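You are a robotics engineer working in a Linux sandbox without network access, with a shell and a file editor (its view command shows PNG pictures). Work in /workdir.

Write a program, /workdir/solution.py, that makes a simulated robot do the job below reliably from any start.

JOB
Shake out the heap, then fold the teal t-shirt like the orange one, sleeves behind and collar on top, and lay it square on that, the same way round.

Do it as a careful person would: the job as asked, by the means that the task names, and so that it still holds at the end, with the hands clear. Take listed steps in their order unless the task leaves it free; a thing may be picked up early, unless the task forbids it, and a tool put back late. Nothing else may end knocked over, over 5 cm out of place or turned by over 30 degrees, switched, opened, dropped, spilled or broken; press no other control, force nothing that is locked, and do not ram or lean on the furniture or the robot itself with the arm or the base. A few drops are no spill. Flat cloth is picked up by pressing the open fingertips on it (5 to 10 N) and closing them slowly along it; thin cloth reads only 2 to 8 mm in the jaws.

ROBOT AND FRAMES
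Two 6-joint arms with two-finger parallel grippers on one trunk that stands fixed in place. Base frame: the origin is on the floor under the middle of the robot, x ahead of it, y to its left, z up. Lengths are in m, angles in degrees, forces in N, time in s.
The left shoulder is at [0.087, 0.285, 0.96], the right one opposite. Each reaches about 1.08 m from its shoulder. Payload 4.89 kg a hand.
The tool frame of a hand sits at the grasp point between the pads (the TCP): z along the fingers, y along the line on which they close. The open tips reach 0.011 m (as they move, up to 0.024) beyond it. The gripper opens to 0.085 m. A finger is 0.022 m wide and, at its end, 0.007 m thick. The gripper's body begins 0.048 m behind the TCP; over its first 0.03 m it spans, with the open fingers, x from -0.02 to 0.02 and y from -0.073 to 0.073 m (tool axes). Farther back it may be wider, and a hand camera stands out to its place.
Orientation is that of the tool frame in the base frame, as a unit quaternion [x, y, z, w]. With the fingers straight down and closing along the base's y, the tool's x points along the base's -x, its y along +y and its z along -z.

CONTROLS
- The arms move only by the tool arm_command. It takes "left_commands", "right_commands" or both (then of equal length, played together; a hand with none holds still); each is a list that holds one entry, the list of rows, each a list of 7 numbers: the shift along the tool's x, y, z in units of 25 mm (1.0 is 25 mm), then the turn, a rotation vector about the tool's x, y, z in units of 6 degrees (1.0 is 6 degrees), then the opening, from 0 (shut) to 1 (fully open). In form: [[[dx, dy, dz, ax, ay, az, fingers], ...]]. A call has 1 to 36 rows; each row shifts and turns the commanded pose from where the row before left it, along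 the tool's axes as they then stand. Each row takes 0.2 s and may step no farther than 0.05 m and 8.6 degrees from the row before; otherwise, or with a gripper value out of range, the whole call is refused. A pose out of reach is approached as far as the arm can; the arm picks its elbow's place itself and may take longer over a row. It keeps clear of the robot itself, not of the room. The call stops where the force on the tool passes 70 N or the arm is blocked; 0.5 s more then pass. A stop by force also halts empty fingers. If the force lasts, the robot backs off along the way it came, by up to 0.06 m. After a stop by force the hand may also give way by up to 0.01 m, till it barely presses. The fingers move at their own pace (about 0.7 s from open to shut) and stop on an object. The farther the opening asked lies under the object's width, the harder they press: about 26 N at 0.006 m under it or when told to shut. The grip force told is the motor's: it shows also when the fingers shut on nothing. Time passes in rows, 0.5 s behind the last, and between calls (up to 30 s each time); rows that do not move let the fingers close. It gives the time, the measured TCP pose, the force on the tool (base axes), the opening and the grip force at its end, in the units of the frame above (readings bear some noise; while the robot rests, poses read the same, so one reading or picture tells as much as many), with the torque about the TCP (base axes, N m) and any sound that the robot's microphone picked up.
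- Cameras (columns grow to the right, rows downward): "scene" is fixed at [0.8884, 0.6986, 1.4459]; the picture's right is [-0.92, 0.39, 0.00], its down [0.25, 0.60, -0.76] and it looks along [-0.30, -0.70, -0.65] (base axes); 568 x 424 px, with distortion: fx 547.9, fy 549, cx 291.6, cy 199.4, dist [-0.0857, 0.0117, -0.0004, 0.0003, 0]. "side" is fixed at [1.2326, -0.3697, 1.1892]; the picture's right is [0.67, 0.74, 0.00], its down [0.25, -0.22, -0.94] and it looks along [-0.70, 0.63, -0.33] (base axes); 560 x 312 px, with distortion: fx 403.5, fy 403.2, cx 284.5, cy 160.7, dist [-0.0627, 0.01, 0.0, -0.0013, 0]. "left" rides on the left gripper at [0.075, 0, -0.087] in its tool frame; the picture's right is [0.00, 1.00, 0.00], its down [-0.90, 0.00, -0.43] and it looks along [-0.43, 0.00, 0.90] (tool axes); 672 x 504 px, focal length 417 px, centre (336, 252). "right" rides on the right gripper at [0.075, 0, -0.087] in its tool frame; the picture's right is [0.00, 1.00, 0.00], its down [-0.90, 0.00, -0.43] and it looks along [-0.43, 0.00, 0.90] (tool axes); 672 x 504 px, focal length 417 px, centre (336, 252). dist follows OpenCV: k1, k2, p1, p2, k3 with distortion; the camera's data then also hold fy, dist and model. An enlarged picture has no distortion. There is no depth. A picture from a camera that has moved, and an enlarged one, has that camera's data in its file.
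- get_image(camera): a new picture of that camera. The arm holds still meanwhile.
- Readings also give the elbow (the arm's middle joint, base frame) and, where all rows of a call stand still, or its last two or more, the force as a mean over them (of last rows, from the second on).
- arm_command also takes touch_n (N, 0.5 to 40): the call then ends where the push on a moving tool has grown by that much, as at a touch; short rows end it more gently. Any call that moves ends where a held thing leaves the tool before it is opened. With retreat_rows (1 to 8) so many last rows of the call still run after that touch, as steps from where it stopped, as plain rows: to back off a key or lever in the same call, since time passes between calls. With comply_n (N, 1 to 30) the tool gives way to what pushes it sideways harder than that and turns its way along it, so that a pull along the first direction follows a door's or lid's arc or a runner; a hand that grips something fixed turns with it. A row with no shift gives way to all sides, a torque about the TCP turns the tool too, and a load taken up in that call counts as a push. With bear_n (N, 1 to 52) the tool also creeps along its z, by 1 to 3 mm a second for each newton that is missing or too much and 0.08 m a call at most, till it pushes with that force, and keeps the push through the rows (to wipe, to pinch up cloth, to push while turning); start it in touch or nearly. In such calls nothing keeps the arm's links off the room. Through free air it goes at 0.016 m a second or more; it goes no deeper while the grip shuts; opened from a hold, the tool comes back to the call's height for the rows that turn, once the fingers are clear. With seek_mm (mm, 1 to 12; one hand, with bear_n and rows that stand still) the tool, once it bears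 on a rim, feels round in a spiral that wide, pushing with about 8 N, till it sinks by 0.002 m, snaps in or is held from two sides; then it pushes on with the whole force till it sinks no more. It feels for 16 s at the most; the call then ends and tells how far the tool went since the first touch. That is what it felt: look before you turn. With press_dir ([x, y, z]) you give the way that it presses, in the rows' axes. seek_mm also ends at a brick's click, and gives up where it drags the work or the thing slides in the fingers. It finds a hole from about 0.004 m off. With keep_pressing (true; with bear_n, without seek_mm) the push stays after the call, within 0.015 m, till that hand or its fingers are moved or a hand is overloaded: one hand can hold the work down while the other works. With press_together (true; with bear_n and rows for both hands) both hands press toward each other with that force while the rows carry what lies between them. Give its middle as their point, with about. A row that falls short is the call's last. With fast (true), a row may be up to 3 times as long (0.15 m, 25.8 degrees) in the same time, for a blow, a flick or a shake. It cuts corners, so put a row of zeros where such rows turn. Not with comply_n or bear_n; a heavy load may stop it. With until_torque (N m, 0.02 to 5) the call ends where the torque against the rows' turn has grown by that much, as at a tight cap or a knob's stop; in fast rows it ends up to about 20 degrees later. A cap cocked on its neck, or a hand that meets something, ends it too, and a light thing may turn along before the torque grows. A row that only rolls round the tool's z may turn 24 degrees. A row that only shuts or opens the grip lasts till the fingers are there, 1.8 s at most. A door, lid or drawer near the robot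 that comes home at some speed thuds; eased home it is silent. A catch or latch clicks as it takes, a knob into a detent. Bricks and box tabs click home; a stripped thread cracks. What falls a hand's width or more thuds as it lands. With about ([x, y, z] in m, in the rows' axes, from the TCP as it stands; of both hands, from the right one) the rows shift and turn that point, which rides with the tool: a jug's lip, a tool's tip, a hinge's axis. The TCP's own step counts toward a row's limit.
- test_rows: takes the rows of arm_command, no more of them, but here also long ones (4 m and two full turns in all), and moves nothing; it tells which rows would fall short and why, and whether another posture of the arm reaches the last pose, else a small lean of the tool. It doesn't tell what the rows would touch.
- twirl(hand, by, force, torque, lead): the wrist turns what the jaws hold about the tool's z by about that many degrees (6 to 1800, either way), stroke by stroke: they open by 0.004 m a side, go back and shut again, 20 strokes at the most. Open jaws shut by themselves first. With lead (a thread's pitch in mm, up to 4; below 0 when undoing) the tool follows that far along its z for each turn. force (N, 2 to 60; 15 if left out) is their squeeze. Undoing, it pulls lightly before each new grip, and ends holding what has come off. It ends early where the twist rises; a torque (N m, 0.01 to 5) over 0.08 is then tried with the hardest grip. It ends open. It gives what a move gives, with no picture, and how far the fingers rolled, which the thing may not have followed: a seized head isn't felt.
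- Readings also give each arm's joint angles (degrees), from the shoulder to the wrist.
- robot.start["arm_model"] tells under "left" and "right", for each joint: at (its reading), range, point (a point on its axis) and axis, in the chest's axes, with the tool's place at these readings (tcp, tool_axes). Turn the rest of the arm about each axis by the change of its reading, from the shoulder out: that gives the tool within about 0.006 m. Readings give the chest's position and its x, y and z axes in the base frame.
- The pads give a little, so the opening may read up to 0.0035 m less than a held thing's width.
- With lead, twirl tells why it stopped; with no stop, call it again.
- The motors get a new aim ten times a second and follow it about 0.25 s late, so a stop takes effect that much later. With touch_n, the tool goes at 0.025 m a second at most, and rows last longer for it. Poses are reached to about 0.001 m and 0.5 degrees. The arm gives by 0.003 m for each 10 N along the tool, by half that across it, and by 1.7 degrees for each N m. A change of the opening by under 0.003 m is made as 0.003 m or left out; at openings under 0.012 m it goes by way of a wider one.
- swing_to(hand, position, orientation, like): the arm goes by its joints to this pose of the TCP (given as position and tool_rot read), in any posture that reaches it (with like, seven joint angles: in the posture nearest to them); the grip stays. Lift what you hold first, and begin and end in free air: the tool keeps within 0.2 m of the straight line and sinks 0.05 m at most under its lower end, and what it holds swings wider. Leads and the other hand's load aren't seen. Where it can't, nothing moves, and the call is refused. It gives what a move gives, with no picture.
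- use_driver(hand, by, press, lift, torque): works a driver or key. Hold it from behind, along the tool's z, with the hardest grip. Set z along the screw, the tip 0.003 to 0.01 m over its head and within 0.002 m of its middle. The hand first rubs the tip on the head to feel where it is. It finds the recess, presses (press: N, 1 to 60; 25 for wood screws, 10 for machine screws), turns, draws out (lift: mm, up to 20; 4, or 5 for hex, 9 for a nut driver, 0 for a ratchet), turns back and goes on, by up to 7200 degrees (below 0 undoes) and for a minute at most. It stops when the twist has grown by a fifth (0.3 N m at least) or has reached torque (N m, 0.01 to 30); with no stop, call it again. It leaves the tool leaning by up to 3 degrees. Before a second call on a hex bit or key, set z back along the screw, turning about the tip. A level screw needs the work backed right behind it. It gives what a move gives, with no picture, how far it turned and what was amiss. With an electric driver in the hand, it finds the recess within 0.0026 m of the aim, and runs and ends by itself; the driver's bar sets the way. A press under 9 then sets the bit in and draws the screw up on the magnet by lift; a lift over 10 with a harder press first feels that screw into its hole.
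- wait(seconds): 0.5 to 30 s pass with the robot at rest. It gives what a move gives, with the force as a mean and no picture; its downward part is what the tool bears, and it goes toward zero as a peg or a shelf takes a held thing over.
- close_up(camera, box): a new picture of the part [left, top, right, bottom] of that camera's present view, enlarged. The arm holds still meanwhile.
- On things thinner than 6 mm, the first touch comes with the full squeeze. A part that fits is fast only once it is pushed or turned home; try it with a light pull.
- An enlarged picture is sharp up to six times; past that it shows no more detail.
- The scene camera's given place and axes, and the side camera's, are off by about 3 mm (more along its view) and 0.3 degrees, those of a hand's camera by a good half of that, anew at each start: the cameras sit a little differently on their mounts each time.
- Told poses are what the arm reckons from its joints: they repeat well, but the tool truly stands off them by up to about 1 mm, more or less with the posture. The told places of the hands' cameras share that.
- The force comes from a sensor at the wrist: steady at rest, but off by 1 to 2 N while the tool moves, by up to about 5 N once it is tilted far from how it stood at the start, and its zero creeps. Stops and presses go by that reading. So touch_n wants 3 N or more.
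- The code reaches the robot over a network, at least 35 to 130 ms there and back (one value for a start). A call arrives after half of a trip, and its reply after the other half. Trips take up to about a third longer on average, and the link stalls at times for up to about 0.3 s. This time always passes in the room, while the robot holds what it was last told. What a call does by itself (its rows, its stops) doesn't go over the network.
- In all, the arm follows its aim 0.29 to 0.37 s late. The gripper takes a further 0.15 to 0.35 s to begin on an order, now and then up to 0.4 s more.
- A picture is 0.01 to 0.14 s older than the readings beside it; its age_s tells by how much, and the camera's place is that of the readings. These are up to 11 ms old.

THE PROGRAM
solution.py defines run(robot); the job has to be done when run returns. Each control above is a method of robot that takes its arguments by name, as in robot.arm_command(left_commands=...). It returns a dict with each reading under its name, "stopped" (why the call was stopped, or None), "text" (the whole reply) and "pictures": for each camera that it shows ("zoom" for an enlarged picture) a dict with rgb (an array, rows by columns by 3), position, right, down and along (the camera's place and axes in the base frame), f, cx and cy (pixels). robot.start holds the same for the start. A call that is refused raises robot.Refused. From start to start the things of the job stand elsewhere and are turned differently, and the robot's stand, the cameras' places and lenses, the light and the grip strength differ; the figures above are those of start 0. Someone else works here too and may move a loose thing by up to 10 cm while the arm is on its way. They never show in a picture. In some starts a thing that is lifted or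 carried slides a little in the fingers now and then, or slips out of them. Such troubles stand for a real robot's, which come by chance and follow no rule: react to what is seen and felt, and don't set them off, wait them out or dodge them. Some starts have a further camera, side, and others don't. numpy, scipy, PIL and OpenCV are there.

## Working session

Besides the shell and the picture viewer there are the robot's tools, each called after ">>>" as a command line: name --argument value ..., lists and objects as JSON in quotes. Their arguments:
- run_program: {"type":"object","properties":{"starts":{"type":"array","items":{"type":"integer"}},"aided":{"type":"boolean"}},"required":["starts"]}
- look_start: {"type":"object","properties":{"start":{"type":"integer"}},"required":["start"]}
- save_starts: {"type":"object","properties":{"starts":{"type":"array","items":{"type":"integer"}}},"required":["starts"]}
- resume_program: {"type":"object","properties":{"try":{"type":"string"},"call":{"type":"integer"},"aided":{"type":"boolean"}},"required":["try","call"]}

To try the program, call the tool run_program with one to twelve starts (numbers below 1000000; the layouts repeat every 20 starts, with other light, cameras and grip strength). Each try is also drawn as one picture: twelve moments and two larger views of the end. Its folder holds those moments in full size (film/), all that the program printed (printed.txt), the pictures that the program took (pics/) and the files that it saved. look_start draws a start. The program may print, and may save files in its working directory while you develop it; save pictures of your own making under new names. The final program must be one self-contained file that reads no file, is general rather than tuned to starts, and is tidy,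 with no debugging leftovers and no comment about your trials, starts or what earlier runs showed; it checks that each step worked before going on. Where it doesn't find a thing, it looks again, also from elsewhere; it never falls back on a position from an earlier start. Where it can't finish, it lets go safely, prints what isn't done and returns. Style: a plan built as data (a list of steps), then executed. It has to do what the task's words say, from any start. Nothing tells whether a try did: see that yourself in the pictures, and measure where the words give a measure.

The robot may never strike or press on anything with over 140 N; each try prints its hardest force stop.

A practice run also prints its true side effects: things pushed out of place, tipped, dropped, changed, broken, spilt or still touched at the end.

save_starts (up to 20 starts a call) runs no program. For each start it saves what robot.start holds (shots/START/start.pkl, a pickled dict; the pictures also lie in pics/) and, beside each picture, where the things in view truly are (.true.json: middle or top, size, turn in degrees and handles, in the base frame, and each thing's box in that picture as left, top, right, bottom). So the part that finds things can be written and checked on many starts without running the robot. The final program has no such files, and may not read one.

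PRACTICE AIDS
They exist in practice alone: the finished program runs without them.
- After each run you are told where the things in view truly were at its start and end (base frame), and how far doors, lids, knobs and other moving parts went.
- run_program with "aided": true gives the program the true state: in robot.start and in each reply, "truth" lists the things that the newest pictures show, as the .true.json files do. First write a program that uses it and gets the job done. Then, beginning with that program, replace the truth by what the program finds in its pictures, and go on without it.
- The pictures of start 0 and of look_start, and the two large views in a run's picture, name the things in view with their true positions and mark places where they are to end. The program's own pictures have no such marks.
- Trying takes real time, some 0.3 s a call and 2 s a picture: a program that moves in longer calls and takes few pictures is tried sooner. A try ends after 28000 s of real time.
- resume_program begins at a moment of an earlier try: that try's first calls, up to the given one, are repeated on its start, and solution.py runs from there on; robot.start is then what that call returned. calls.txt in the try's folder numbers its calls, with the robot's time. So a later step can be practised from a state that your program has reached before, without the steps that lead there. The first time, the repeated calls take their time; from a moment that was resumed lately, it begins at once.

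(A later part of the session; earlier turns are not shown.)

View /workdir/mine/m.png

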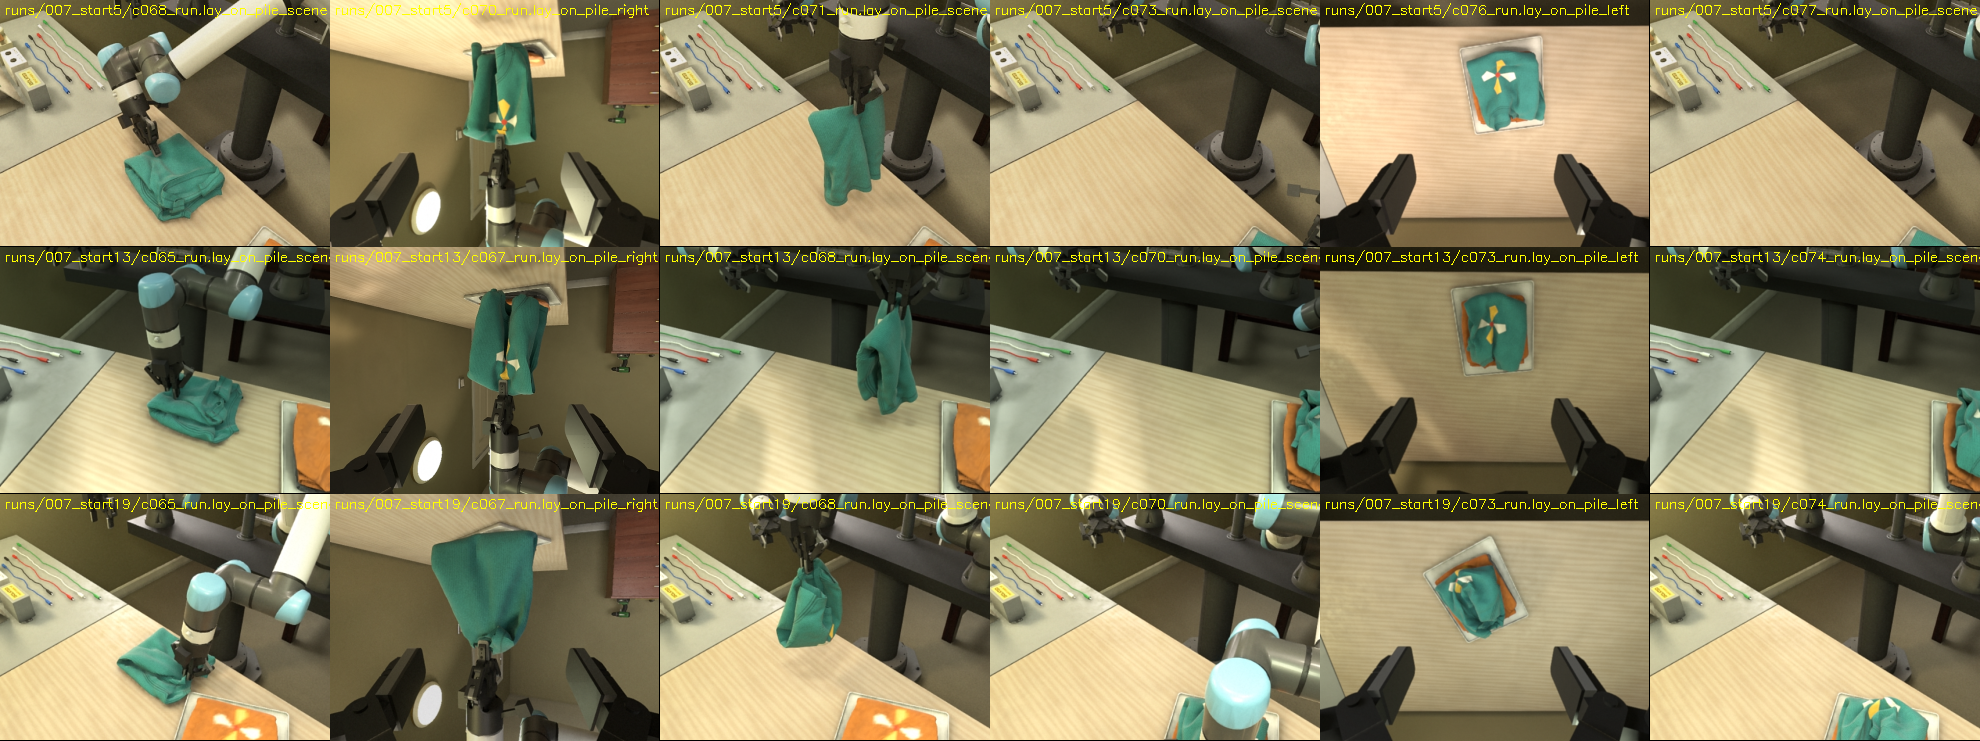

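View /workdir/mine/m2.png

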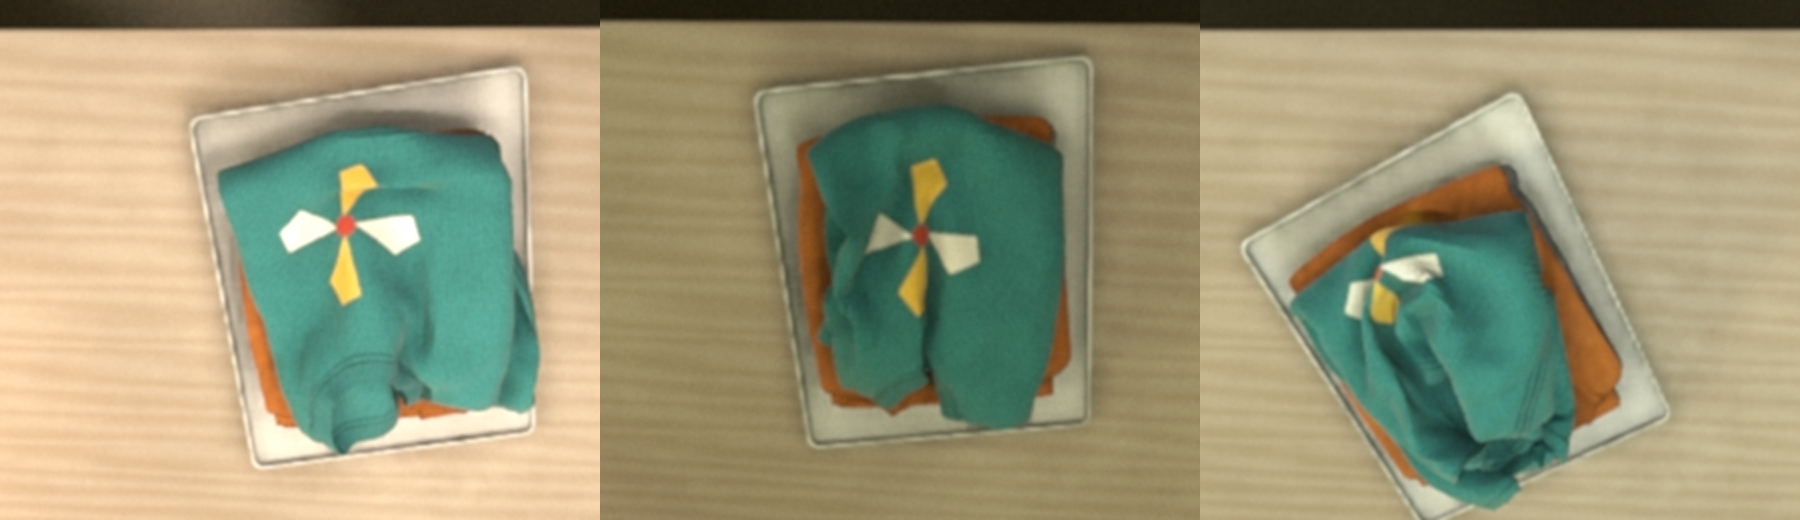

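```bash
cd /workdir; ls; ls runs | tail -30; wc -l dev/*.py; cat dev/core.py
```

```text
__pycache__
dev
mine
pics
runs
shots
solution.py
start0
003_start0
004_start0
004_start13
004_start2
004_start3
005_start0
006_start0
006_start1
006_start10
006_start11
006_start2
006_start3
006_start4
006_start5
006_start6
006_start7
006_start8
006_start9
007_start0
007_start11
007_start13
007_start14
007_start15
007_start19
007_start2
007_start4
007_start5
007_start6
007_start7
007_start9
  345 dev/core.py
  356 dev/core_v1.py
   16 dev/e1.py
   38 dev/e2.py
   15 dev/e3.py
   20 dev/e4.py
   38 dev/e5.py
   22 dev/geo.py
   38 dev/hooks.py
  343 dev/job.py
  192 dev/job_v1.py
   19 dev/kin.py
   91 dev/lib.py
   21 dev/looks.py
   10 dev/mont.py
   33 dev/stub.py
 1597 total
"""Shake out the heaped teal t-shirt, fold it like the orange one and lay it square on that."""
from dataclasses import dataclass

import cv2
import numpy as np
from scipy import ndimage
from scipy.spatial.transform import Rotation

# ------------------------------------------------------------------ the robot

HANDS = ('left', 'right')
OTHER = {'left': 'right', 'right': 'left'}
ARM_BASE = {'left': np.array([0.06, 0.42]), 'right': np.array([0.06, -0.42])}
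SHOULDER_Z, ARM_OFFSET, ARM_SPAN, WRIST_LINK, TOOL_LENGTH = 0.96, 0.134, 0.808, 0.10, 0.242
CAMERA_IN_TOOL = np.array([0.075, 0.0, -0.087])
FINGERS_DOWN = np.diag([-1.0, 1.0, -1.0])
OPEN = 0.085
KEEP = np.nan


class Trouble(Exception):
    """A step did not work; the text says what was seen or felt."""


def unit(angle):
    return np.array([np.cos(np.radians(angle)), np.sin(np.radians(angle))])


def angle_of(vector):
    return np.degrees(np.arctan2(vector[1], vector[0]))


def wrap(angle, period=360.0):
    return (angle + period / 2) % period - period / 2


def heading(hand, xy):
    return angle_of(np.asarray(xy[:2]) - ARM_BASE[hand])


def pose(xy=(KEEP, KEEP), z=KEEP, yaw=KEEP, lean=(KEEP, KEEP), gap=KEEP):
    """A hand's pose as one vector; what is left out stays as it is.

    yaw: turn about the vertical (at 0 the fingers close along y); lean: a level vector, in
    degrees, toward which the fingers are then tipped; gap: the opening in m.
    """
    return np.array([xy[0], xy[1], z, yaw, lean[0], lean[1], gap], float)


def axes_of(p):
    tip = Rotation.from_rotvec([p[5], -p[4], 0], degrees=True)
    return (tip * Rotation.from_euler('z', p[3], degrees=True)).as_matrix() @ FINGERS_DOWN


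def in_reach(hand, p):
    along = axes_of(p)[:, 2]
    wrist = p[:3] - TOOL_LENGTH * along
    level = wrist[:2] - ARM_BASE[hand]
    distance = max(np.linalg.norm(level), ARM_OFFSET)
    aside = np.degrees(np.arcsin(ARM_OFFSET / distance)) * (1 if hand == 'left' else -1)
    link = np.array([-along[2], along[:2] @ unit(angle_of(level) + aside)])
    joint = np.array([np.sqrt(distance ** 2 - ARM_OFFSET ** 2), wrist[2] - SHOULDER_Z])
    return np.linalg.norm(joint - WRIST_LINK * link / np.linalg.norm(link)) <= ARM_SPAN


def leaned_to_reach(hand, p):
    """The pose, tipped away from the arm's base as little as is needed to get there."""
    q = p.copy()
    while not in_reach(hand, q) and np.linalg.norm(q[4:6]) < 88:
        q[4:6] += 2 * unit(heading(hand, p))
    return q if in_reach(hand, q) or p[2] > SHOULDER_Z else p


def tip_depth(p):
    """How far the lowest fingertip corner lies under the TCP."""
    up = np.abs(axes_of(p)[2])
    return up @ [0.011, p[6] / 2 + 0.007, 0.024 - 0.013 * (p[6] / OPEN) ** 2]


class Arms:
    """Moves the hands along waypoints given in the base frame."""

    def __init__(self, robot):
        self.robot = robot
        self.readings = robot.start
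        self.gap = {h: OPEN if self.opening(h) > 0.015 else 0.0 for h in HANDS}

    def opening(self, hand):
        return self.readings[hand + '_opening']

    def now(self, hand):
        at = np.array(self.readings[hand + '_position'])
        axes = Rotation.from_quat(self.readings[hand + '_tool_rot']).as_matrix()
        lean = np.degrees(np.arccos(np.clip(-axes[2, 2], -1, 1))) * unit(angle_of(axes[:, 2]))
        upright = (axes_of(pose(yaw=0, lean=lean)) @ FINGERS_DOWN).T @ axes
        yaw = heading(hand, at) + wrap(angle_of(-upright[:, 0]) - heading(hand, at))
        return pose(at, at[2], yaw, lean, self.gap[hand])

    def move(self, paths, step=0.048, **options):
        """Runs each hand's waypoints, leg by leg together.

        step: the length of a row, for all legs or for each; one over 5 cm makes it a fast move.
        """
        legs = max(len(path) for path in paths.values())
        steps = np.broadcast_to(step, legs)
        fast = steps.max() > 0.05
        tracks = {h: [self.now(h)] for h in paths}
        for leg, step in enumerate(steps):
            goals, rows = {}, 1
            for hand, path in paths.items():
                here, goal = tracks[hand][-1], path[min(leg, len(path) - 1)]
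                goal = np.where(np.isnan(goal), here, goal)
                goals[hand] = goal = goal if 'bear_n' in options else leaned_to_reach(hand, goal)
                change = goal - here
                turn = abs(change[3]) + np.linalg.norm(change[4:6])
                rows = max(rows, np.linalg.norm(change[:3]) / step, turn / (22 if step > 0.05 else 8.3))
            for hand, track in tracks.items():
                track += list(np.linspace(track[-1], goals[hand], int(np.ceil(rows - 1e-6)) + 1)[1:])
        commands = {h + '_commands': self.rows(track) for h, track in tracks.items()}
        if fast:
            options['fast'] = True
        for first in range(0, len(tracks[hand]) - 1, 36):
            part = {name: [rows[first:first + 36]] for name, rows in commands.items()}
            self.readings = self.robot.arm_command(**part, **options)
            if self.readings['stopped']:
                break
        for hand, track in tracks.items():
            self.gap[hand] = track[-1][6]
        return self.readings['stopped']

    @staticmethod
    def rows(track):
        rows = []
        for a, b in zip(track, track[1:]):
            back = axes_of(a).T
            turn = Rotation.from_matrix(back @ axes_of(b)).as_rotvec(degrees=True)
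            row = [*back @ (b[:3] - a[:3]) / 0.025, *turn / 6, np.clip(b[6] / OPEN, 0, 1)]
            rows.append([round(float(x), 5) for x in row])
        return rows

    def picture(self, camera):
        return self.robot.get_image(camera=camera)['pictures'][camera]


# ------------------------------------------------------------------ pictures

CELL = 0.002
MAP_X, MAP_Y = np.arange(0.44, 1.30, CELL), np.arange(-0.34, 0.96, CELL)
FINGER_OUTLINE = np.array([[135, 305], [200, 305], [200, 375], [150, 504], [0, 504], [0, 425]])


def channels(picture):
    return np.moveaxis(cv2.GaussianBlur(picture['rgb'], (3, 3), 0).astype(np.float32) + 2, -1, 0)


def teal_pixels(picture):
    r, g, b = channels(picture)
    return (g > 1.27 * r) & (b > 0.97 * r) & (b > 0.58 * g) & (b < 1.06 * g)


def orange_pixels(picture):
    r, g, b = channels(picture)
    return (r > 1.3 * g) & (g > 1.4 * b) & (r > 50)


def unhidden_pixels(picture):
    """The part of a hand camera's picture that its open fingers leave free."""
    free = np.ones(picture['rgb'].shape[:2], np.uint8)
    cv2.fillPoly(free, [FINGER_OUTLINE], 0)
    return (free & free[:, ::-1]) > 0


def largest_patch(mask):
    """The largest connected patch, its holes filled."""
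    clean = cv2.morphologyEx(mask.astype(np.uint8), cv2.MORPH_OPEN, np.ones((3, 3), np.uint8))
    clean = cv2.morphologyEx(clean, cv2.MORPH_CLOSE, np.ones((3, 3), np.uint8))
    outlines = cv2.findContours(clean, cv2.RETR_EXTERNAL, cv2.CHAIN_APPROX_NONE)[0]
    patch = np.zeros(mask.shape, np.uint8)
    if outlines:
        cv2.drawContours(patch, [max(outlines, key=cv2.contourArea)], 0, 1, cv2.FILLED)
    return patch > 0


def print_pixels(picture, cloth):
    """The chest print: light spots that the cloth surrounds."""
    patch = largest_patch(cloth)
    if not patch.any():
        return patch
    green = channels(picture)[1]
    return patch & ~cloth & (green > 1.2 * np.median(green[patch]))


def sample(picture, mask, points):
    """The mask's value where the picture shows each of the points."""
    ray = points - picture['position']
    depth = np.maximum(ray @ picture['along'], 1e-6)
    x, y = ray @ picture['right'] / depth, ray @ picture['down'] / depth
    k1, k2 = picture['dist'][:2] if 'dist' in picture else (0, 0)
    r2 = np.minimum(x * x + y * y, 2)
    bend = 1 + k1 * r2 + k2 * r2 * r2
    col = np.floor(picture['cx'] + picture['f'] * x * bend).astype(int)
    row = np.floor(picture['cy'] + picture.get('fy', picture['f']) * y * bend).astype(int)
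    inside = (col >= 0) & (col < mask.shape[1]) & (row >= 0) & (row < mask.shape[0])
    return inside & mask[np.where(inside, row, 0), np.where(inside, col, 0)]


def map_of(picture, mask, z):
    """A picture's mask as seen from straight above, for things at the height z."""
    return sample(picture, mask, np.stack(np.broadcast_arrays(MAP_X[:, None], MAP_Y[None], z), -1))


def points_of(top_view):
    rows, cols = np.nonzero(top_view)
    return np.stack([MAP_X[rows], MAP_Y[cols]], 1)


def lowest_tip(pictures, holder):
    """Where hanging cloth can be taken just above its lowest point, from its silhouettes."""
    span = np.arange(-0.18, 0.18, 0.006)
    heights = np.arange(holder[2] - 0.66, holder[2] - 0.12, 0.006)
    points = np.stack(np.meshgrid(holder[0] + span, holder[1] + span, heights), -1).reshape(-1, 3)
    for picture in pictures:
        points = points[sample(picture, largest_patch(teal_pixels(picture)), points)]
    if len(points) < 30:
        raise Trouble('no cloth hangs from the hand')
    bottom = np.sort(points[:, 2])[2]
    end = points[points[:, 2] <= bottom + 0.007]
    end = end[np.argmin(np.linalg.norm(end - np.median(end, 0), axis=1))]
    near = (np.linalg.norm(points[:, :2] - end[:2], axis=1) < 0.03) & (points[:, 2] < bottom + 0.025)
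    return np.append(points[near, :2].mean(0), bottom + 0.022)


# ------------------------------------------------------------------ shapes on the table

# Half of the shirt's pattern: u across from its middle, v down from the top of its collar.
COLLAR, CUFF_TOP, CUFF_LOW = np.array([0.059, 0.0]), np.array([0.270, 0.118]), np.array([0.215, 0.208])
ARMPIT, HEM = np.array([0.175, 0.195]), np.array([0.160, 0.465])
NECK = np.array([[-COLLAR[0], 0], [-0.03, 0.012], [0.03, 0.012]])
SLEEVE_EDGE = np.vstack([NECK, COLLAR, CUFF_TOP, CUFF_LOW])
SIDE_EDGE = np.vstack([SLEEVE_EDGE, ARMPIT, HEM, HEM - [0.1, 0]])


@dataclass
class Lie:
    """Where the pattern lies: the top of its collar, the direction of its hem, and which side counts as u > 0."""
    origin: np.ndarray
    turn: float
    side: int = 1
    misfit: float = 0.0

    @classmethod
    def through(cls, origin, uv, xy, side):
        """The lie with this origin in which the pattern's point uv lies toward xy."""
        return cls(origin, angle_of(xy - origin) - side * angle_of(uv[::-1]), side)

    def direction(self, uv):
        return np.asarray(uv) @ np.array([self.side * unit(self.turn + 90), unit(self.turn)])

    def place(self, uv):
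        return self.origin + self.direction(uv)

    def in_pattern(self, xy):
        return (np.asarray(xy) - self.origin) @ self.direction(np.eye(2)).T


@dataclass
class Box:
    """The rectangle round a folded shirt; ahead is the direction of its collar end."""
    middle: np.ndarray
    ahead: float
    length: float
    width: float

    @classmethod
    def around(cls, points, roughly_ahead):
        def at(ahead):
            axes = np.array([unit(ahead), unit(ahead + 90)])
            low, high = np.percentile(points @ axes.T, [0.2, 99.8], axis=0)
            return cls((low + high) / 2 @ axes, ahead, *(high - low + CELL))
        return min((at(roughly_ahead + turn) for turn in np.arange(-40, 40.1, 0.5)), key=lambda b: b.length * b.width)

    def place(self, along, across=0.0):
        return self.middle + along * unit(self.ahead) + across * unit(self.ahead + 90)


class View:
    """A cloth as seen from straight above."""

    def __init__(self, picture, colour, z):
        pixels = colour(picture)
        self.cloth = largest_patch(map_of(picture, pixels, z))
        self.area = self.cloth.sum() * CELL ** 2
        self.points = points_of(self.cloth)
        self.chest_print = points_of(map_of(picture, print_pixels(picture, pixels), z) & self.cloth)
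        self.outline = points_of(self.cloth & ~ndimage.binary_erosion(self.cloth))
        self.inside = CELL * (ndimage.distance_transform_edt(self.cloth) - ndimage.distance_transform_edt(~self.cloth))

    @property
    def face_up(self):
        return len(self.chest_print) * CELL ** 2 > 0.001

    def depth_at(self, xy):
        """How far inside the cloth the points lie; negative outside."""
        cells = np.round((xy - [MAP_X[0], MAP_Y[0]]) / CELL).astype(int)
        return self.inside[cells[..., 0].clip(0, len(MAP_X) - 1), cells[..., 1].clip(0, len(MAP_Y) - 1)]

    def fit(self, edge, sides=(1, -1), turns=range(0, 360, 3)):
        """The lie in which a stretch of the pattern's edge best follows the outline."""
        probes, wanted = [], []
        for a, b in zip(edge, edge[1:]):
            inward = unit(angle_of(b - a) + 90)
            for point in np.linspace(a, b, int(np.linalg.norm(b - a) / 0.015) + 3)[1:-1]:
                probes += [point + 0.008 * inward, point - 0.008 * inward]
                wanted += [0.008, -0.008]
        best = Lie(np.zeros(2), 0, misfit=np.inf)
        for side in sides:
            for turn in turns:
                lie = Lie(np.zeros(2), turn, side)
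                origins = self.outline[::2] - lie.direction((COLLAR + CUFF_TOP) / 2)
                errors = np.abs(self.depth_at(origins[:, None] + lie.direction(probes)) - wanted)
                misfits = np.minimum(errors, 0.02).mean(1)
                if misfits.min() < best.misfit:
                    best = Lie(origins[misfits.argmin()], turn, side, misfits.min())
        return best

    def corner(self, near, outward, within=0.045):
        """The cloth's outermost point in a direction, close to where a corner is expected."""
        points = self.points[np.linalg.norm(self.points - near, axis=1) < within]
        if len(points) < 20:
            raise Trouble('a corner of the shirt is not where its outline puts it')
        out = points @ outward
        return points[out > out.max() - 0.003].mean(0)

    def along_edge(self, corner, way):
        """The point of the outline that lies as far from the corner as the way is long, nearest to its end."""
        ring = self.outline[np.abs(np.linalg.norm(self.outline - corner, axis=1) - np.linalg.norm(way)) < 1.5 * CELL]
        if not len(ring):
            raise Trouble('an edge of the shirt is not where its outline puts it')
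        return ring[np.argmin(np.linalg.norm(ring - corner - way, axis=1))]

    def folded_box(self):
        """The box of a folded shirt that lies face up: its print sits away from the collar."""
        if not self.face_up:
            raise Trouble('the folded shirt shows no print')
        return Box.around(self.points, angle_of(self.points.mean(0) - self.chest_print.mean(0)))
```

```bash
cd /workdir; cat dev/job.py
```

```text
# ------------------------------------------------------------------ the job

TABLE_Z = 0.74
OVERHEAD = pose((0.655, 0.16), 1.315, 0, (0, 0), OPEN)
OVER_PILE = pose((0.655, 0.56), 1.315, 0, (0, 0), OPEN)
RIGHT_ASIDE = pose((0.55, -0.20), 1.00, 0, (0, 0), OPEN)
HANG_AT = {'left': (0.74, 0.20), 'right': (0.76, 0.05)}
HANG_Z = 1.48
LOOK_FROM = {'left': -60.0, 'right': 75.0}
TAKE_FROM = {'left': -15.0, 'right': 30.0}
HELD = 0.0007
PINCH_GAP = 0.042
NEAR, FAR = -1, 1
SHOULDER_SLOPE = (CUFF_TOP - COLLAR) / (CUFF_TOP - COLLAR)[0]


def level_hand(at, z, direction, gap=KEEP, lean=78):
    return pose(at, z, direction, lean * unit(direction), gap)


def watching(target, direction, distance):
    """The pose whose camera faces the target from that level distance."""
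    p = level_hand((0, 0), 0, direction, OPEN, 70)
    p[:3] = target - distance * np.append(unit(direction), 0) - axes_of(p) @ CAMERA_IN_TOOL
    return p


def advanced(p, by, gap=KEEP):
    """The pose moved along its own fingers."""
    at = p[:3] + by * axes_of(p)[:, 2]
    return pose(at, at[2], p[3], p[4:6], gap)


class Job:
    def __init__(self, robot):
        self.arms = Arms(robot)
        self.table = TABLE_Z
        self.pile_top = TABLE_Z + 0.04

    # ---- looking

    def look(self):
        self.arms.move({'left': [OVERHEAD], 'right': [RIGHT_ASIDE]}, step=0.13)
        self.view = View(self.arms.picture('left'), teal_pixels, self.table + 0.004)
        if self.view.area < 0.01:
            raise Trouble('the teal t-shirt is not in view')
        return self.view

    def find_pile(self):
        self.arms.move({'left': [OVER_PILE], 'right': [RIGHT_ASIDE]}, step=0.13)
        view = View(self.arms.picture('left'), orange_pixels, self.pile_top)
        self.pile = view.folded_box()
        self.collar_y = min(0.37, view.points[:, 1].min() - 0.04)

    def free_sleeve(self, side, limit=0.0056):
        lie = self.view.fit(SLEEVE_EDGE, [side], range(240, 336, 3))
        if lie.misfit > limit:
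            raise Trouble('no sleeve lies free')
        return lie

    def hem_corner(self, lie):
        return self.view.corner(lie.place(HEM), lie.direction((0.5, 0.87)), 0.15)

    def flat_side(self):
        """The lie of a shirt whose far side is flat, from its collar and its hem corner."""
        lie = self.free_sleeve(FAR)
        tips = [self.view.corner(lie.place(COLLAR * [s, 1]), lie.direction((0, -1)), 0.025) for s in (1, -1)]
        hem = self.hem_corner(lie)
        lie = Lie.through(np.mean(tips, 0), HEM, hem, FAR)
        edges = [self.view.along_edge(hem, lie.direction(way)) - hem for way in ((-0.09, 0), (0, -0.09))]
        square = abs(wrap(angle_of(edges[0]) - angle_of(edges[1])))
        note('    flat', np.round([np.linalg.norm(tips[0] - tips[1]), np.linalg.norm(hem - lie.origin), square, lie.turn, *lie.origin, self.view.area], 3).tolist())
        if abs(np.linalg.norm(tips[0] - tips[1]) - 2 * COLLAR[0]) > 0.025 or abs(square - 90) > 25 \
                or abs(np.linalg.norm(hem - lie.origin) - np.linalg.norm(HEM)) > 0.04:
            raise Trouble('the far side of the shirt does not lie flat')
        return lie, hem

    # ---- taking hold and letting go

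    def check_held(self, *hands):
        for hand in hands:
            if self.arms.opening(hand) < HELD:
                raise Trouble(f'the {hand} hand holds no cloth')

    def pinch(self, spots, thickness=0.004):
        """Presses open fingertips on the cloth and shuts them; spots: hand -> (pose, drift while shutting)."""
        starts = {}
        for hand, (p, _) in spots.items():
            p = leaned_to_reach(hand, np.where(np.isnan(p), pose(z=self.table + 0.03, lean=(0, 0), gap=PINCH_GAP), p))
            p[2] = self.table + thickness + tip_depth(p) + 0.002
            starts[hand] = p
        lift = pose((0, 0), 1, 0, (0, 0), 0)
        self.arms.move({h: [p + 0.07 * lift, p + 0.07 * lift, p + 0.02 * lift, p] for h, p in starts.items()},
                       step=(0.12, 0.12, 0.03, 0.02))
        paths = {}
        for hand, (_, drift) in spots.items():
            p = self.arms.now(hand)
            shutting = [pose(p[:2] + drift * np.clip((k - 0.5) / 4, 0, 1), gap=p[6] * max(0, 1 - k / 4)) for k in range(1, 8)]
            paths[hand] = [p] * 4 + shutting
        self.arms.move(paths, bear_n=7)
        self.check_held(*spots)

    def let_go(self, *hands, gap=0.03):
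        """Opens the fingers, draws them out of the cloth and lifts them."""
        paths = {}
        for hand in hands:
            p = self.arms.now(hand)
            paths[hand] = [advanced(p, -back, gap) for back in (0.002, 0.004, 0.006, 0.008, 0.035)]
            paths[hand].append(pose(z=paths[hand][-1][2] + 0.04))
        self.arms.move(paths)

    # ---- opening the heap

    def hanging_pose(self, hand):
        return level_hand(HANG_AT[hand], HANG_Z, heading(hand, HANG_AT[hand]), lean=85)

    def first_watch(self, hand, drop):
        return watching(np.append(HANG_AT[OTHER[hand]], HANG_Z - drop), LOOK_FROM[hand], 0.42)

    @staticmethod
    def shutting(p):
        """Waypoints that shut the fingers, inching on so that no row waits for them."""
        return [advanced(p, 0.001 * k, 0) for k in range(1, 6)]

    def lift_heap(self):
        """The right hand takes the heap by its top and lets it hang."""
        camera = OVERHEAD[:2] - [CAMERA_IN_TOOL[0], 0]
        xy = camera + (self.view.points.mean(0) - camera) * 0.93
        grip = leaned_to_reach('right', pose(xy, self.table + VAR['heap'][0], heading('right', xy), (0, 0), VAR['heap'][1]))
        self.arms.move({'right': [advanced(grip, -0.11, grip[6])], 'left': [self.first_watch('left', 0.33)]}, step=0.12)
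        self.arms.move({'right': [grip] + self.shutting(grip)})
        self.check_held('right')
        self.arms.move({'right': [pose(z=self.table + 0.25), self.hanging_pose('right')]}, step=(0.048, 0.08))
        self.check_held('right')

    def lift_by_sleeve(self, lie):
        self.pinch({'left': (pose(self.shoulder_spot(lie, 0.195), yaw=wrap(lie.turn)), np.zeros(2))})
        self.arms.move({'left': [pose(z=self.table + 0.25), self.hanging_pose('left')],
                        'right': [RIGHT_ASIDE, self.first_watch('right', 0.48)]}, step=(0.048, 0.08))
        self.check_held('left')

    def take_lowest(self, hand, drop):
        """Takes the lowest tip of the cloth that hangs from the other hand; returns the length between the hands."""
        holder = self.arms.now(OTHER[hand])[:3]
        for attempt in range(3):
            watch = self.first_watch(hand, drop)
            if attempt:
                self.arms.move({hand: [advanced(self.arms.now(hand), -0.12, OPEN), watch]}, step=(0.04, 0.1))
            pictures = [self.arms.picture(hand)]
            rough = np.append(holder[:2], lowest_tip(pictures, holder)[2])
            directions = np.linspace(LOOK_FROM[hand], TAKE_FROM[hand], 3 if attempt or drop < 0.4 else 2)
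            for direction in directions[1:]:
                self.arms.move({hand: [watching(rough, direction, 0.30)]}, step=0.1)
                pictures.append(self.arms.picture(hand))
            tip = lowest_tip(pictures, holder) + [0, 0, 0.008 * attempt]
            grip = leaned_to_reach(hand, level_hand(tip, tip[2], TAKE_FROM[hand], OPEN))
            before = advanced(grip, -0.09) - pose((0, 0), 0.03, 0, (0, 0), 0)
            self.arms.move({hand: [before, grip] + self.shutting(grip)})
            self.check_held(OTHER[hand])
            if self.arms.opening(hand) >= HELD:
                return np.linalg.norm(holder - tip)
        raise Trouble('the lowest tip of the hanging shirt could not be taken')

    def hand_over(self, length):
        """Brings the hands side by side and leaves the cloth hanging from the left one."""
        apart = min(0.3, 0.85 * length)
        left, right = (pose((0.75, 0.12 + s * apart / 2), 1.36) for s in (1, -1))
        back = -0.10 * unit(self.arms.now('right')[3])
        opening = [pose(right[:2] + back * k, gap=OPEN) for k in (0.02, 0.04, 0.06, 0.08, 1)]
        self.arms.move({'left': [left], 'right': [right] + opening})
        self.arms.move({'left': [self.hanging_pose('left')], 'right': [self.first_watch('right', 0.48)]}, step=0.08)
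        self.check_held('left')

    def lay_stretched(self, length):
        """Stretches the cloth between the hands and lays it on the table, away from the robot."""
        half = 0.485 * length
        middle = min(0.14, self.collar_y - half)
        paths = {}
        for hand, side in zip(HANDS, (1, -1)):
            y, way = middle + side * half, 10 - 10 * side
            paths[hand] = [pose((0.60, y), self.table + 0.42, way, 50 * unit(way)),
                           pose((0.57, y), self.table + 0.33, way, 40 * unit(way)),
                           pose((0.885, y), self.table + 0.05, way, 25 * unit(way))]
        self.arms.move(paths)
        self.check_held(*HANDS)
        self.let_go(*HANDS, gap=0.045)

    def open_heap(self):
        self.look()
        try:
            self.lift_by_sleeve(self.free_sleeve(NEAR, 0.008 if self.view.area > 0.05 else 0))
        except Trouble:
            self.lift_heap()
            self.hand_over(self.take_lowest('left', 0.33))
        self.lay_stretched(self.take_lowest('right', 0.48))
        if self.look().area < 0.085:
            raise Trouble('the shirt is still bunched')
        self.free_sleeve(NEAR)

    # ---- spreading and folding

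    def shoulder_spot(self, lie, u):
        edge = self.view.along_edge(lie.place(COLLAR), lie.direction(SHOULDER_SLOPE * (u - COLLAR[0])))
        return edge + lie.direction((0, 0.022))

    def lift_and_lay(self, lie, shoulder, hem, shoulder_u, hem_u, span, shake=False):
        """Lifts the shirt by a shoulder and the hem on one side, then draws it out toward the robot."""
        self.pinch({'left': (pose(shoulder, yaw=wrap(lie.turn)), np.zeros(2)),
                    'right': (pose(hem, yaw=min(wrap(lie.turn + 180), 100)), np.zeros(2))})
        y = self.collar_y - (shoulder_u - COLLAR[0]) * SHOULDER_SLOPE[1] - 0.022

        def hold(x, height, lean, slant=0):
            out, up = (shoulder_u - hem_u) * unit(90 + slant)
            return {'left': pose((x + out, y), self.table + height + up, -90, (lean, 0)),
                    'right': pose((x, y - span), self.table + height, 90, (lean, 0))}

        def go(holds, step):
            self.arms.move({h: [p[h] for p in holds] for h in HANDS}, step)
            self.check_held(*HANDS)

        body, top = hem_u + HEM[0], hem_u + CUFF_TOP[0] + 0.06
        rise = {h: pose(z=self.table + 0.10) for h in HANDS}
        span -= 0.015 * VAR['tight']
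        go([rise, hold(0.84, top, 10)], (0.048, 0.07))
        if VAR['tight']:
            self.arms.move({'right': [pose((0.84, y - span - 0.05))]}, step=0.005, touch_n=3)
            note('    slack', round(y - self.arms.now('right')[1] - span - 0.015, 4))
            span = y - self.arms.now('right')[1] - 0.006
        if shake:
            go([hold(0.84 + dx, top + dz, 10) for dx, dz in [(0.05, 0.05), (-0.04, 0), (0.05, 0.05), (-0.04, 0), (0, 0)]], 0.14)
        self.arms.picture('scene')
        end = 0.585 if shoulder_u > hem_u + 0.03 else 0.615
        go([hold(1.02, top - 0.01, 40), hold(0.93, body + 0.04, 40), hold(end + 0.045, 0.06, 40, 45), hold(end, 0.036, 40, 80)], 0.048)
        self.let_go(*HANDS)
        self.look()

    def spread(self, side, shake=False):
        lie = self.free_sleeve(side)
        hem = self.hem_corner(lie) - lie.direction((0.025, 0.02))
        self.lift_and_lay(lie, self.shoulder_spot(lie, 0.195), hem, 0.195, 0.135, 0.343, shake)

    def fold_first_side(self):
        lie, corner = self.flat_side()
        hem = self.view.along_edge(corner, lie.direction((VAR['hem_u'] - HEM[0], 0))) - lie.direction((0, 0.015))
        shoulder = self.shoulder_spot(lie, 0.107)
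        self.lift_and_lay(lie, shoulder, hem, 0.107, VAR['hem_u'], np.linalg.norm(hem - shoulder) + 0.003)

    def fold_over(self, targets, heights, leans):
        """Carries what the hands hold over in an arc and sets it down; all arguments by hand."""
        paths = {}
        for hand, target in targets.items():
            p = self.arms.now(hand)
            end = pose(target, 0, p[3], leans[hand], 0.03)
            floor = self.table + 0.012 + tip_depth(end)
            paths[hand] = []
            for angle in np.linspace(0, 180, 7)[1:]:
                part = (1 - unit(angle)[0]) / 2
                z = p[2] + (floor - p[2]) * angle / 180 + heights[hand] * unit(angle)[1]
                paths[hand].append(pose(p[:2] + (target - p[:2]) * part, z, p[3], p[4:6] + (end[4:6] - p[4:6]) * angle / 180))
        self.arms.move(paths, step=0.035)
        self.check_held(*targets)
        self.arms.picture('scene')
        self.let_go(*targets)
        self.look()

    def fold_second_side(self):
        lie, corner = self.flat_side()
        edge = lie.in_pattern(self.view.outline)
        note('    near edge', [round(edge[abs(edge[:, 1] - v) < 0.01, 0].min(), 3) for v in (0.06, 0.14, 0.22, 0.3, 0.38, 0.43)])
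        self.lie = lie
        cuff = self.view.corner(lie.place(CUFF_TOP), lie.direction((0.98, -0.17)))
        inward = lie.direction((-1, 0))
        spots = {'left': (pose(cuff + lie.direction((-0.047, 0.028)), yaw=wrap(lie.turn)), inward * PINCH_GAP / 2)}
        if VAR['hem_pinch'] == 'corner':
            spots['right'] = (pose(corner - lie.direction((0.014, 0.014)), yaw=wrap(lie.turn + 45)), np.zeros(2))
        else:
            spots['right'] = (pose(corner - lie.direction((0.022, 0.013)), yaw=wrap(lie.turn + 180), gap=0.034), inward * 0.015)
        self.pinch(spots)
        targets, heights = {}, {}
        for hand in HANDS:
            u, v = lie.in_pattern(self.arms.now(hand)[:2])
            line = np.interp(v, (0.03, HEM[1]), (0.112, 0.082))
            targets[hand], heights[hand] = lie.place((2 * line - u, v - 0.14 * (u - line))), 0.8 * (u - line)
        self.fold_over(targets, heights, {'left': (30, 0), 'right': (30, 0)})

    def fold_in_half(self):
        box = Box.around(self.view.points, self.lie.turn + 180)
        note('    strip', np.round([*box.middle, box.ahead, box.length, box.width], 3).tolist())
        lie = Lie(self.lie.origin, box.ahead + 180)
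        outline = lie.in_pattern(self.view.outline)
        end = outline[outline[:, 1] > outline[:, 1].max() - 0.06]
        low, high = end[:, 0].min(), end[:, 0].max()
        across = {'left': high - 0.022, 'right': low + 0.022} if VAR['half'] == 2 else {'left': (low + high) / 2}
        spots, targets = {}, {}
        for hand, u in across.items():
            hem = end[abs(end[:, 0] - u) < 0.011, 1].max()
            lean = (35, 0) if hand == 'right' else (0, 0)
            spots[hand] = (pose(lie.place((u, hem - 0.03)), yaw=wrap(box.ahead - 90), lean=lean), lie.direction((0, -PINCH_GAP / 2)))
            targets[hand] = lie.place((u, 2 * (VAR['fold_v'] + 0.005) - (hem - 0.03 - PINCH_GAP / 2)))
        self.pinch(spots, 0.007)
        self.fold_over(targets, {h: 0.13 for h in targets}, {'left': (0, -25 if VAR['half'] == 1 else 0), 'right': (35, 5)})

    def lay_on_pile(self):
        box = Box.around(self.view.points, self.lie.turn + 180)
        note('    bundle', np.round([*box.middle, box.ahead, box.length, box.width], 3).tolist())
        pile, way = self.pile, VAR['carry']
        end = 1 if way == 'collar' else -1
        out = end * unit(box.ahead)
        line = np.array([box.place(end * a) for a in np.arange(0.05, 0.17, 0.002)])
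        edge = line[self.view.depth_at(line) > 0][-1]
        yaw = wrap(box.ahead - 90)
        if way == 'scoop':
            p = pose(edge, 0, yaw, -45 * out, 0.06)
            p[:2] += 0.012 * out
            p[2] = self.table + tip_depth(p) + 0.001
            self.arms.move({'left': [p + pose((0, 0), dz, 0, (0, 0), 0) for dz in (0.08, 0.081, 0.02, 0)]}, step=(0.12, 0.12, 0.03, 0.02))
            q = p.copy(); q[:2] -= 0.035 * out
            shut = q.copy(); shut[6] = 0.008; shut[:2] += 0.012 * out; shut[2] = self.table + tip_depth(shut) + 0.002
            self.arms.move({'left': [q] + list(np.linspace(q, shut, 5)[1:]) + self.shutting(shut + pose((0, 0), 0.004, 0, (0, 0), 0))}, step=0.012)
            self.check_held('left')
        else:
            self.pinch({'left': (pose(edge - 0.018 * out, yaw=yaw, lean=-8 * out, gap=0.055), -0.012 * out)}, 0.004)
        self.arms.picture('scene')
        hang = box.length + 0.04
        up = [pose(edge - 0.05 * out, self.table + 0.12, lean=(0, 0)), pose(box.place(-end * 0.06), self.table + hang + 0.04)]
        self.arms.move({'left': up, 'right': [watching(np.append(box.middle, self.table + 0.2), 70, 0.45)]})
        self.check_held('left')
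        self.arms.picture('right'); self.arms.picture('scene')
        yaw = wrap(pile.ahead + 90)
        half, ahead = pile.length / 2, unit(pile.ahead)
        lean = 50 * ahead if end < 0 else 0 * ahead
        lay = [pose(pile.place(-end * (half + 0.025)), self.pile_top + hang, yaw),
               pose(pile.place(-end * (half - 0.015)), self.pile_top + hang - 0.055, yaw, lean * 0.2),
               pose(pile.place(end * (half - 0.04)), self.pile_top + 0.05, yaw, lean),
               pose(pile.place(end * (half - 0.005)), self.pile_top + 0.034, yaw, lean)]
        self.arms.move({'left': lay}, step=(0.04, 0.03, 0.03, 0.03))
        self.check_held('left')
        self.arms.picture('scene')
        self.let_go('left')
        self.arms.move({'left': [OVER_PILE]}, step=0.13)
        self.arms.picture('left'); self.arms.picture('scene')
```

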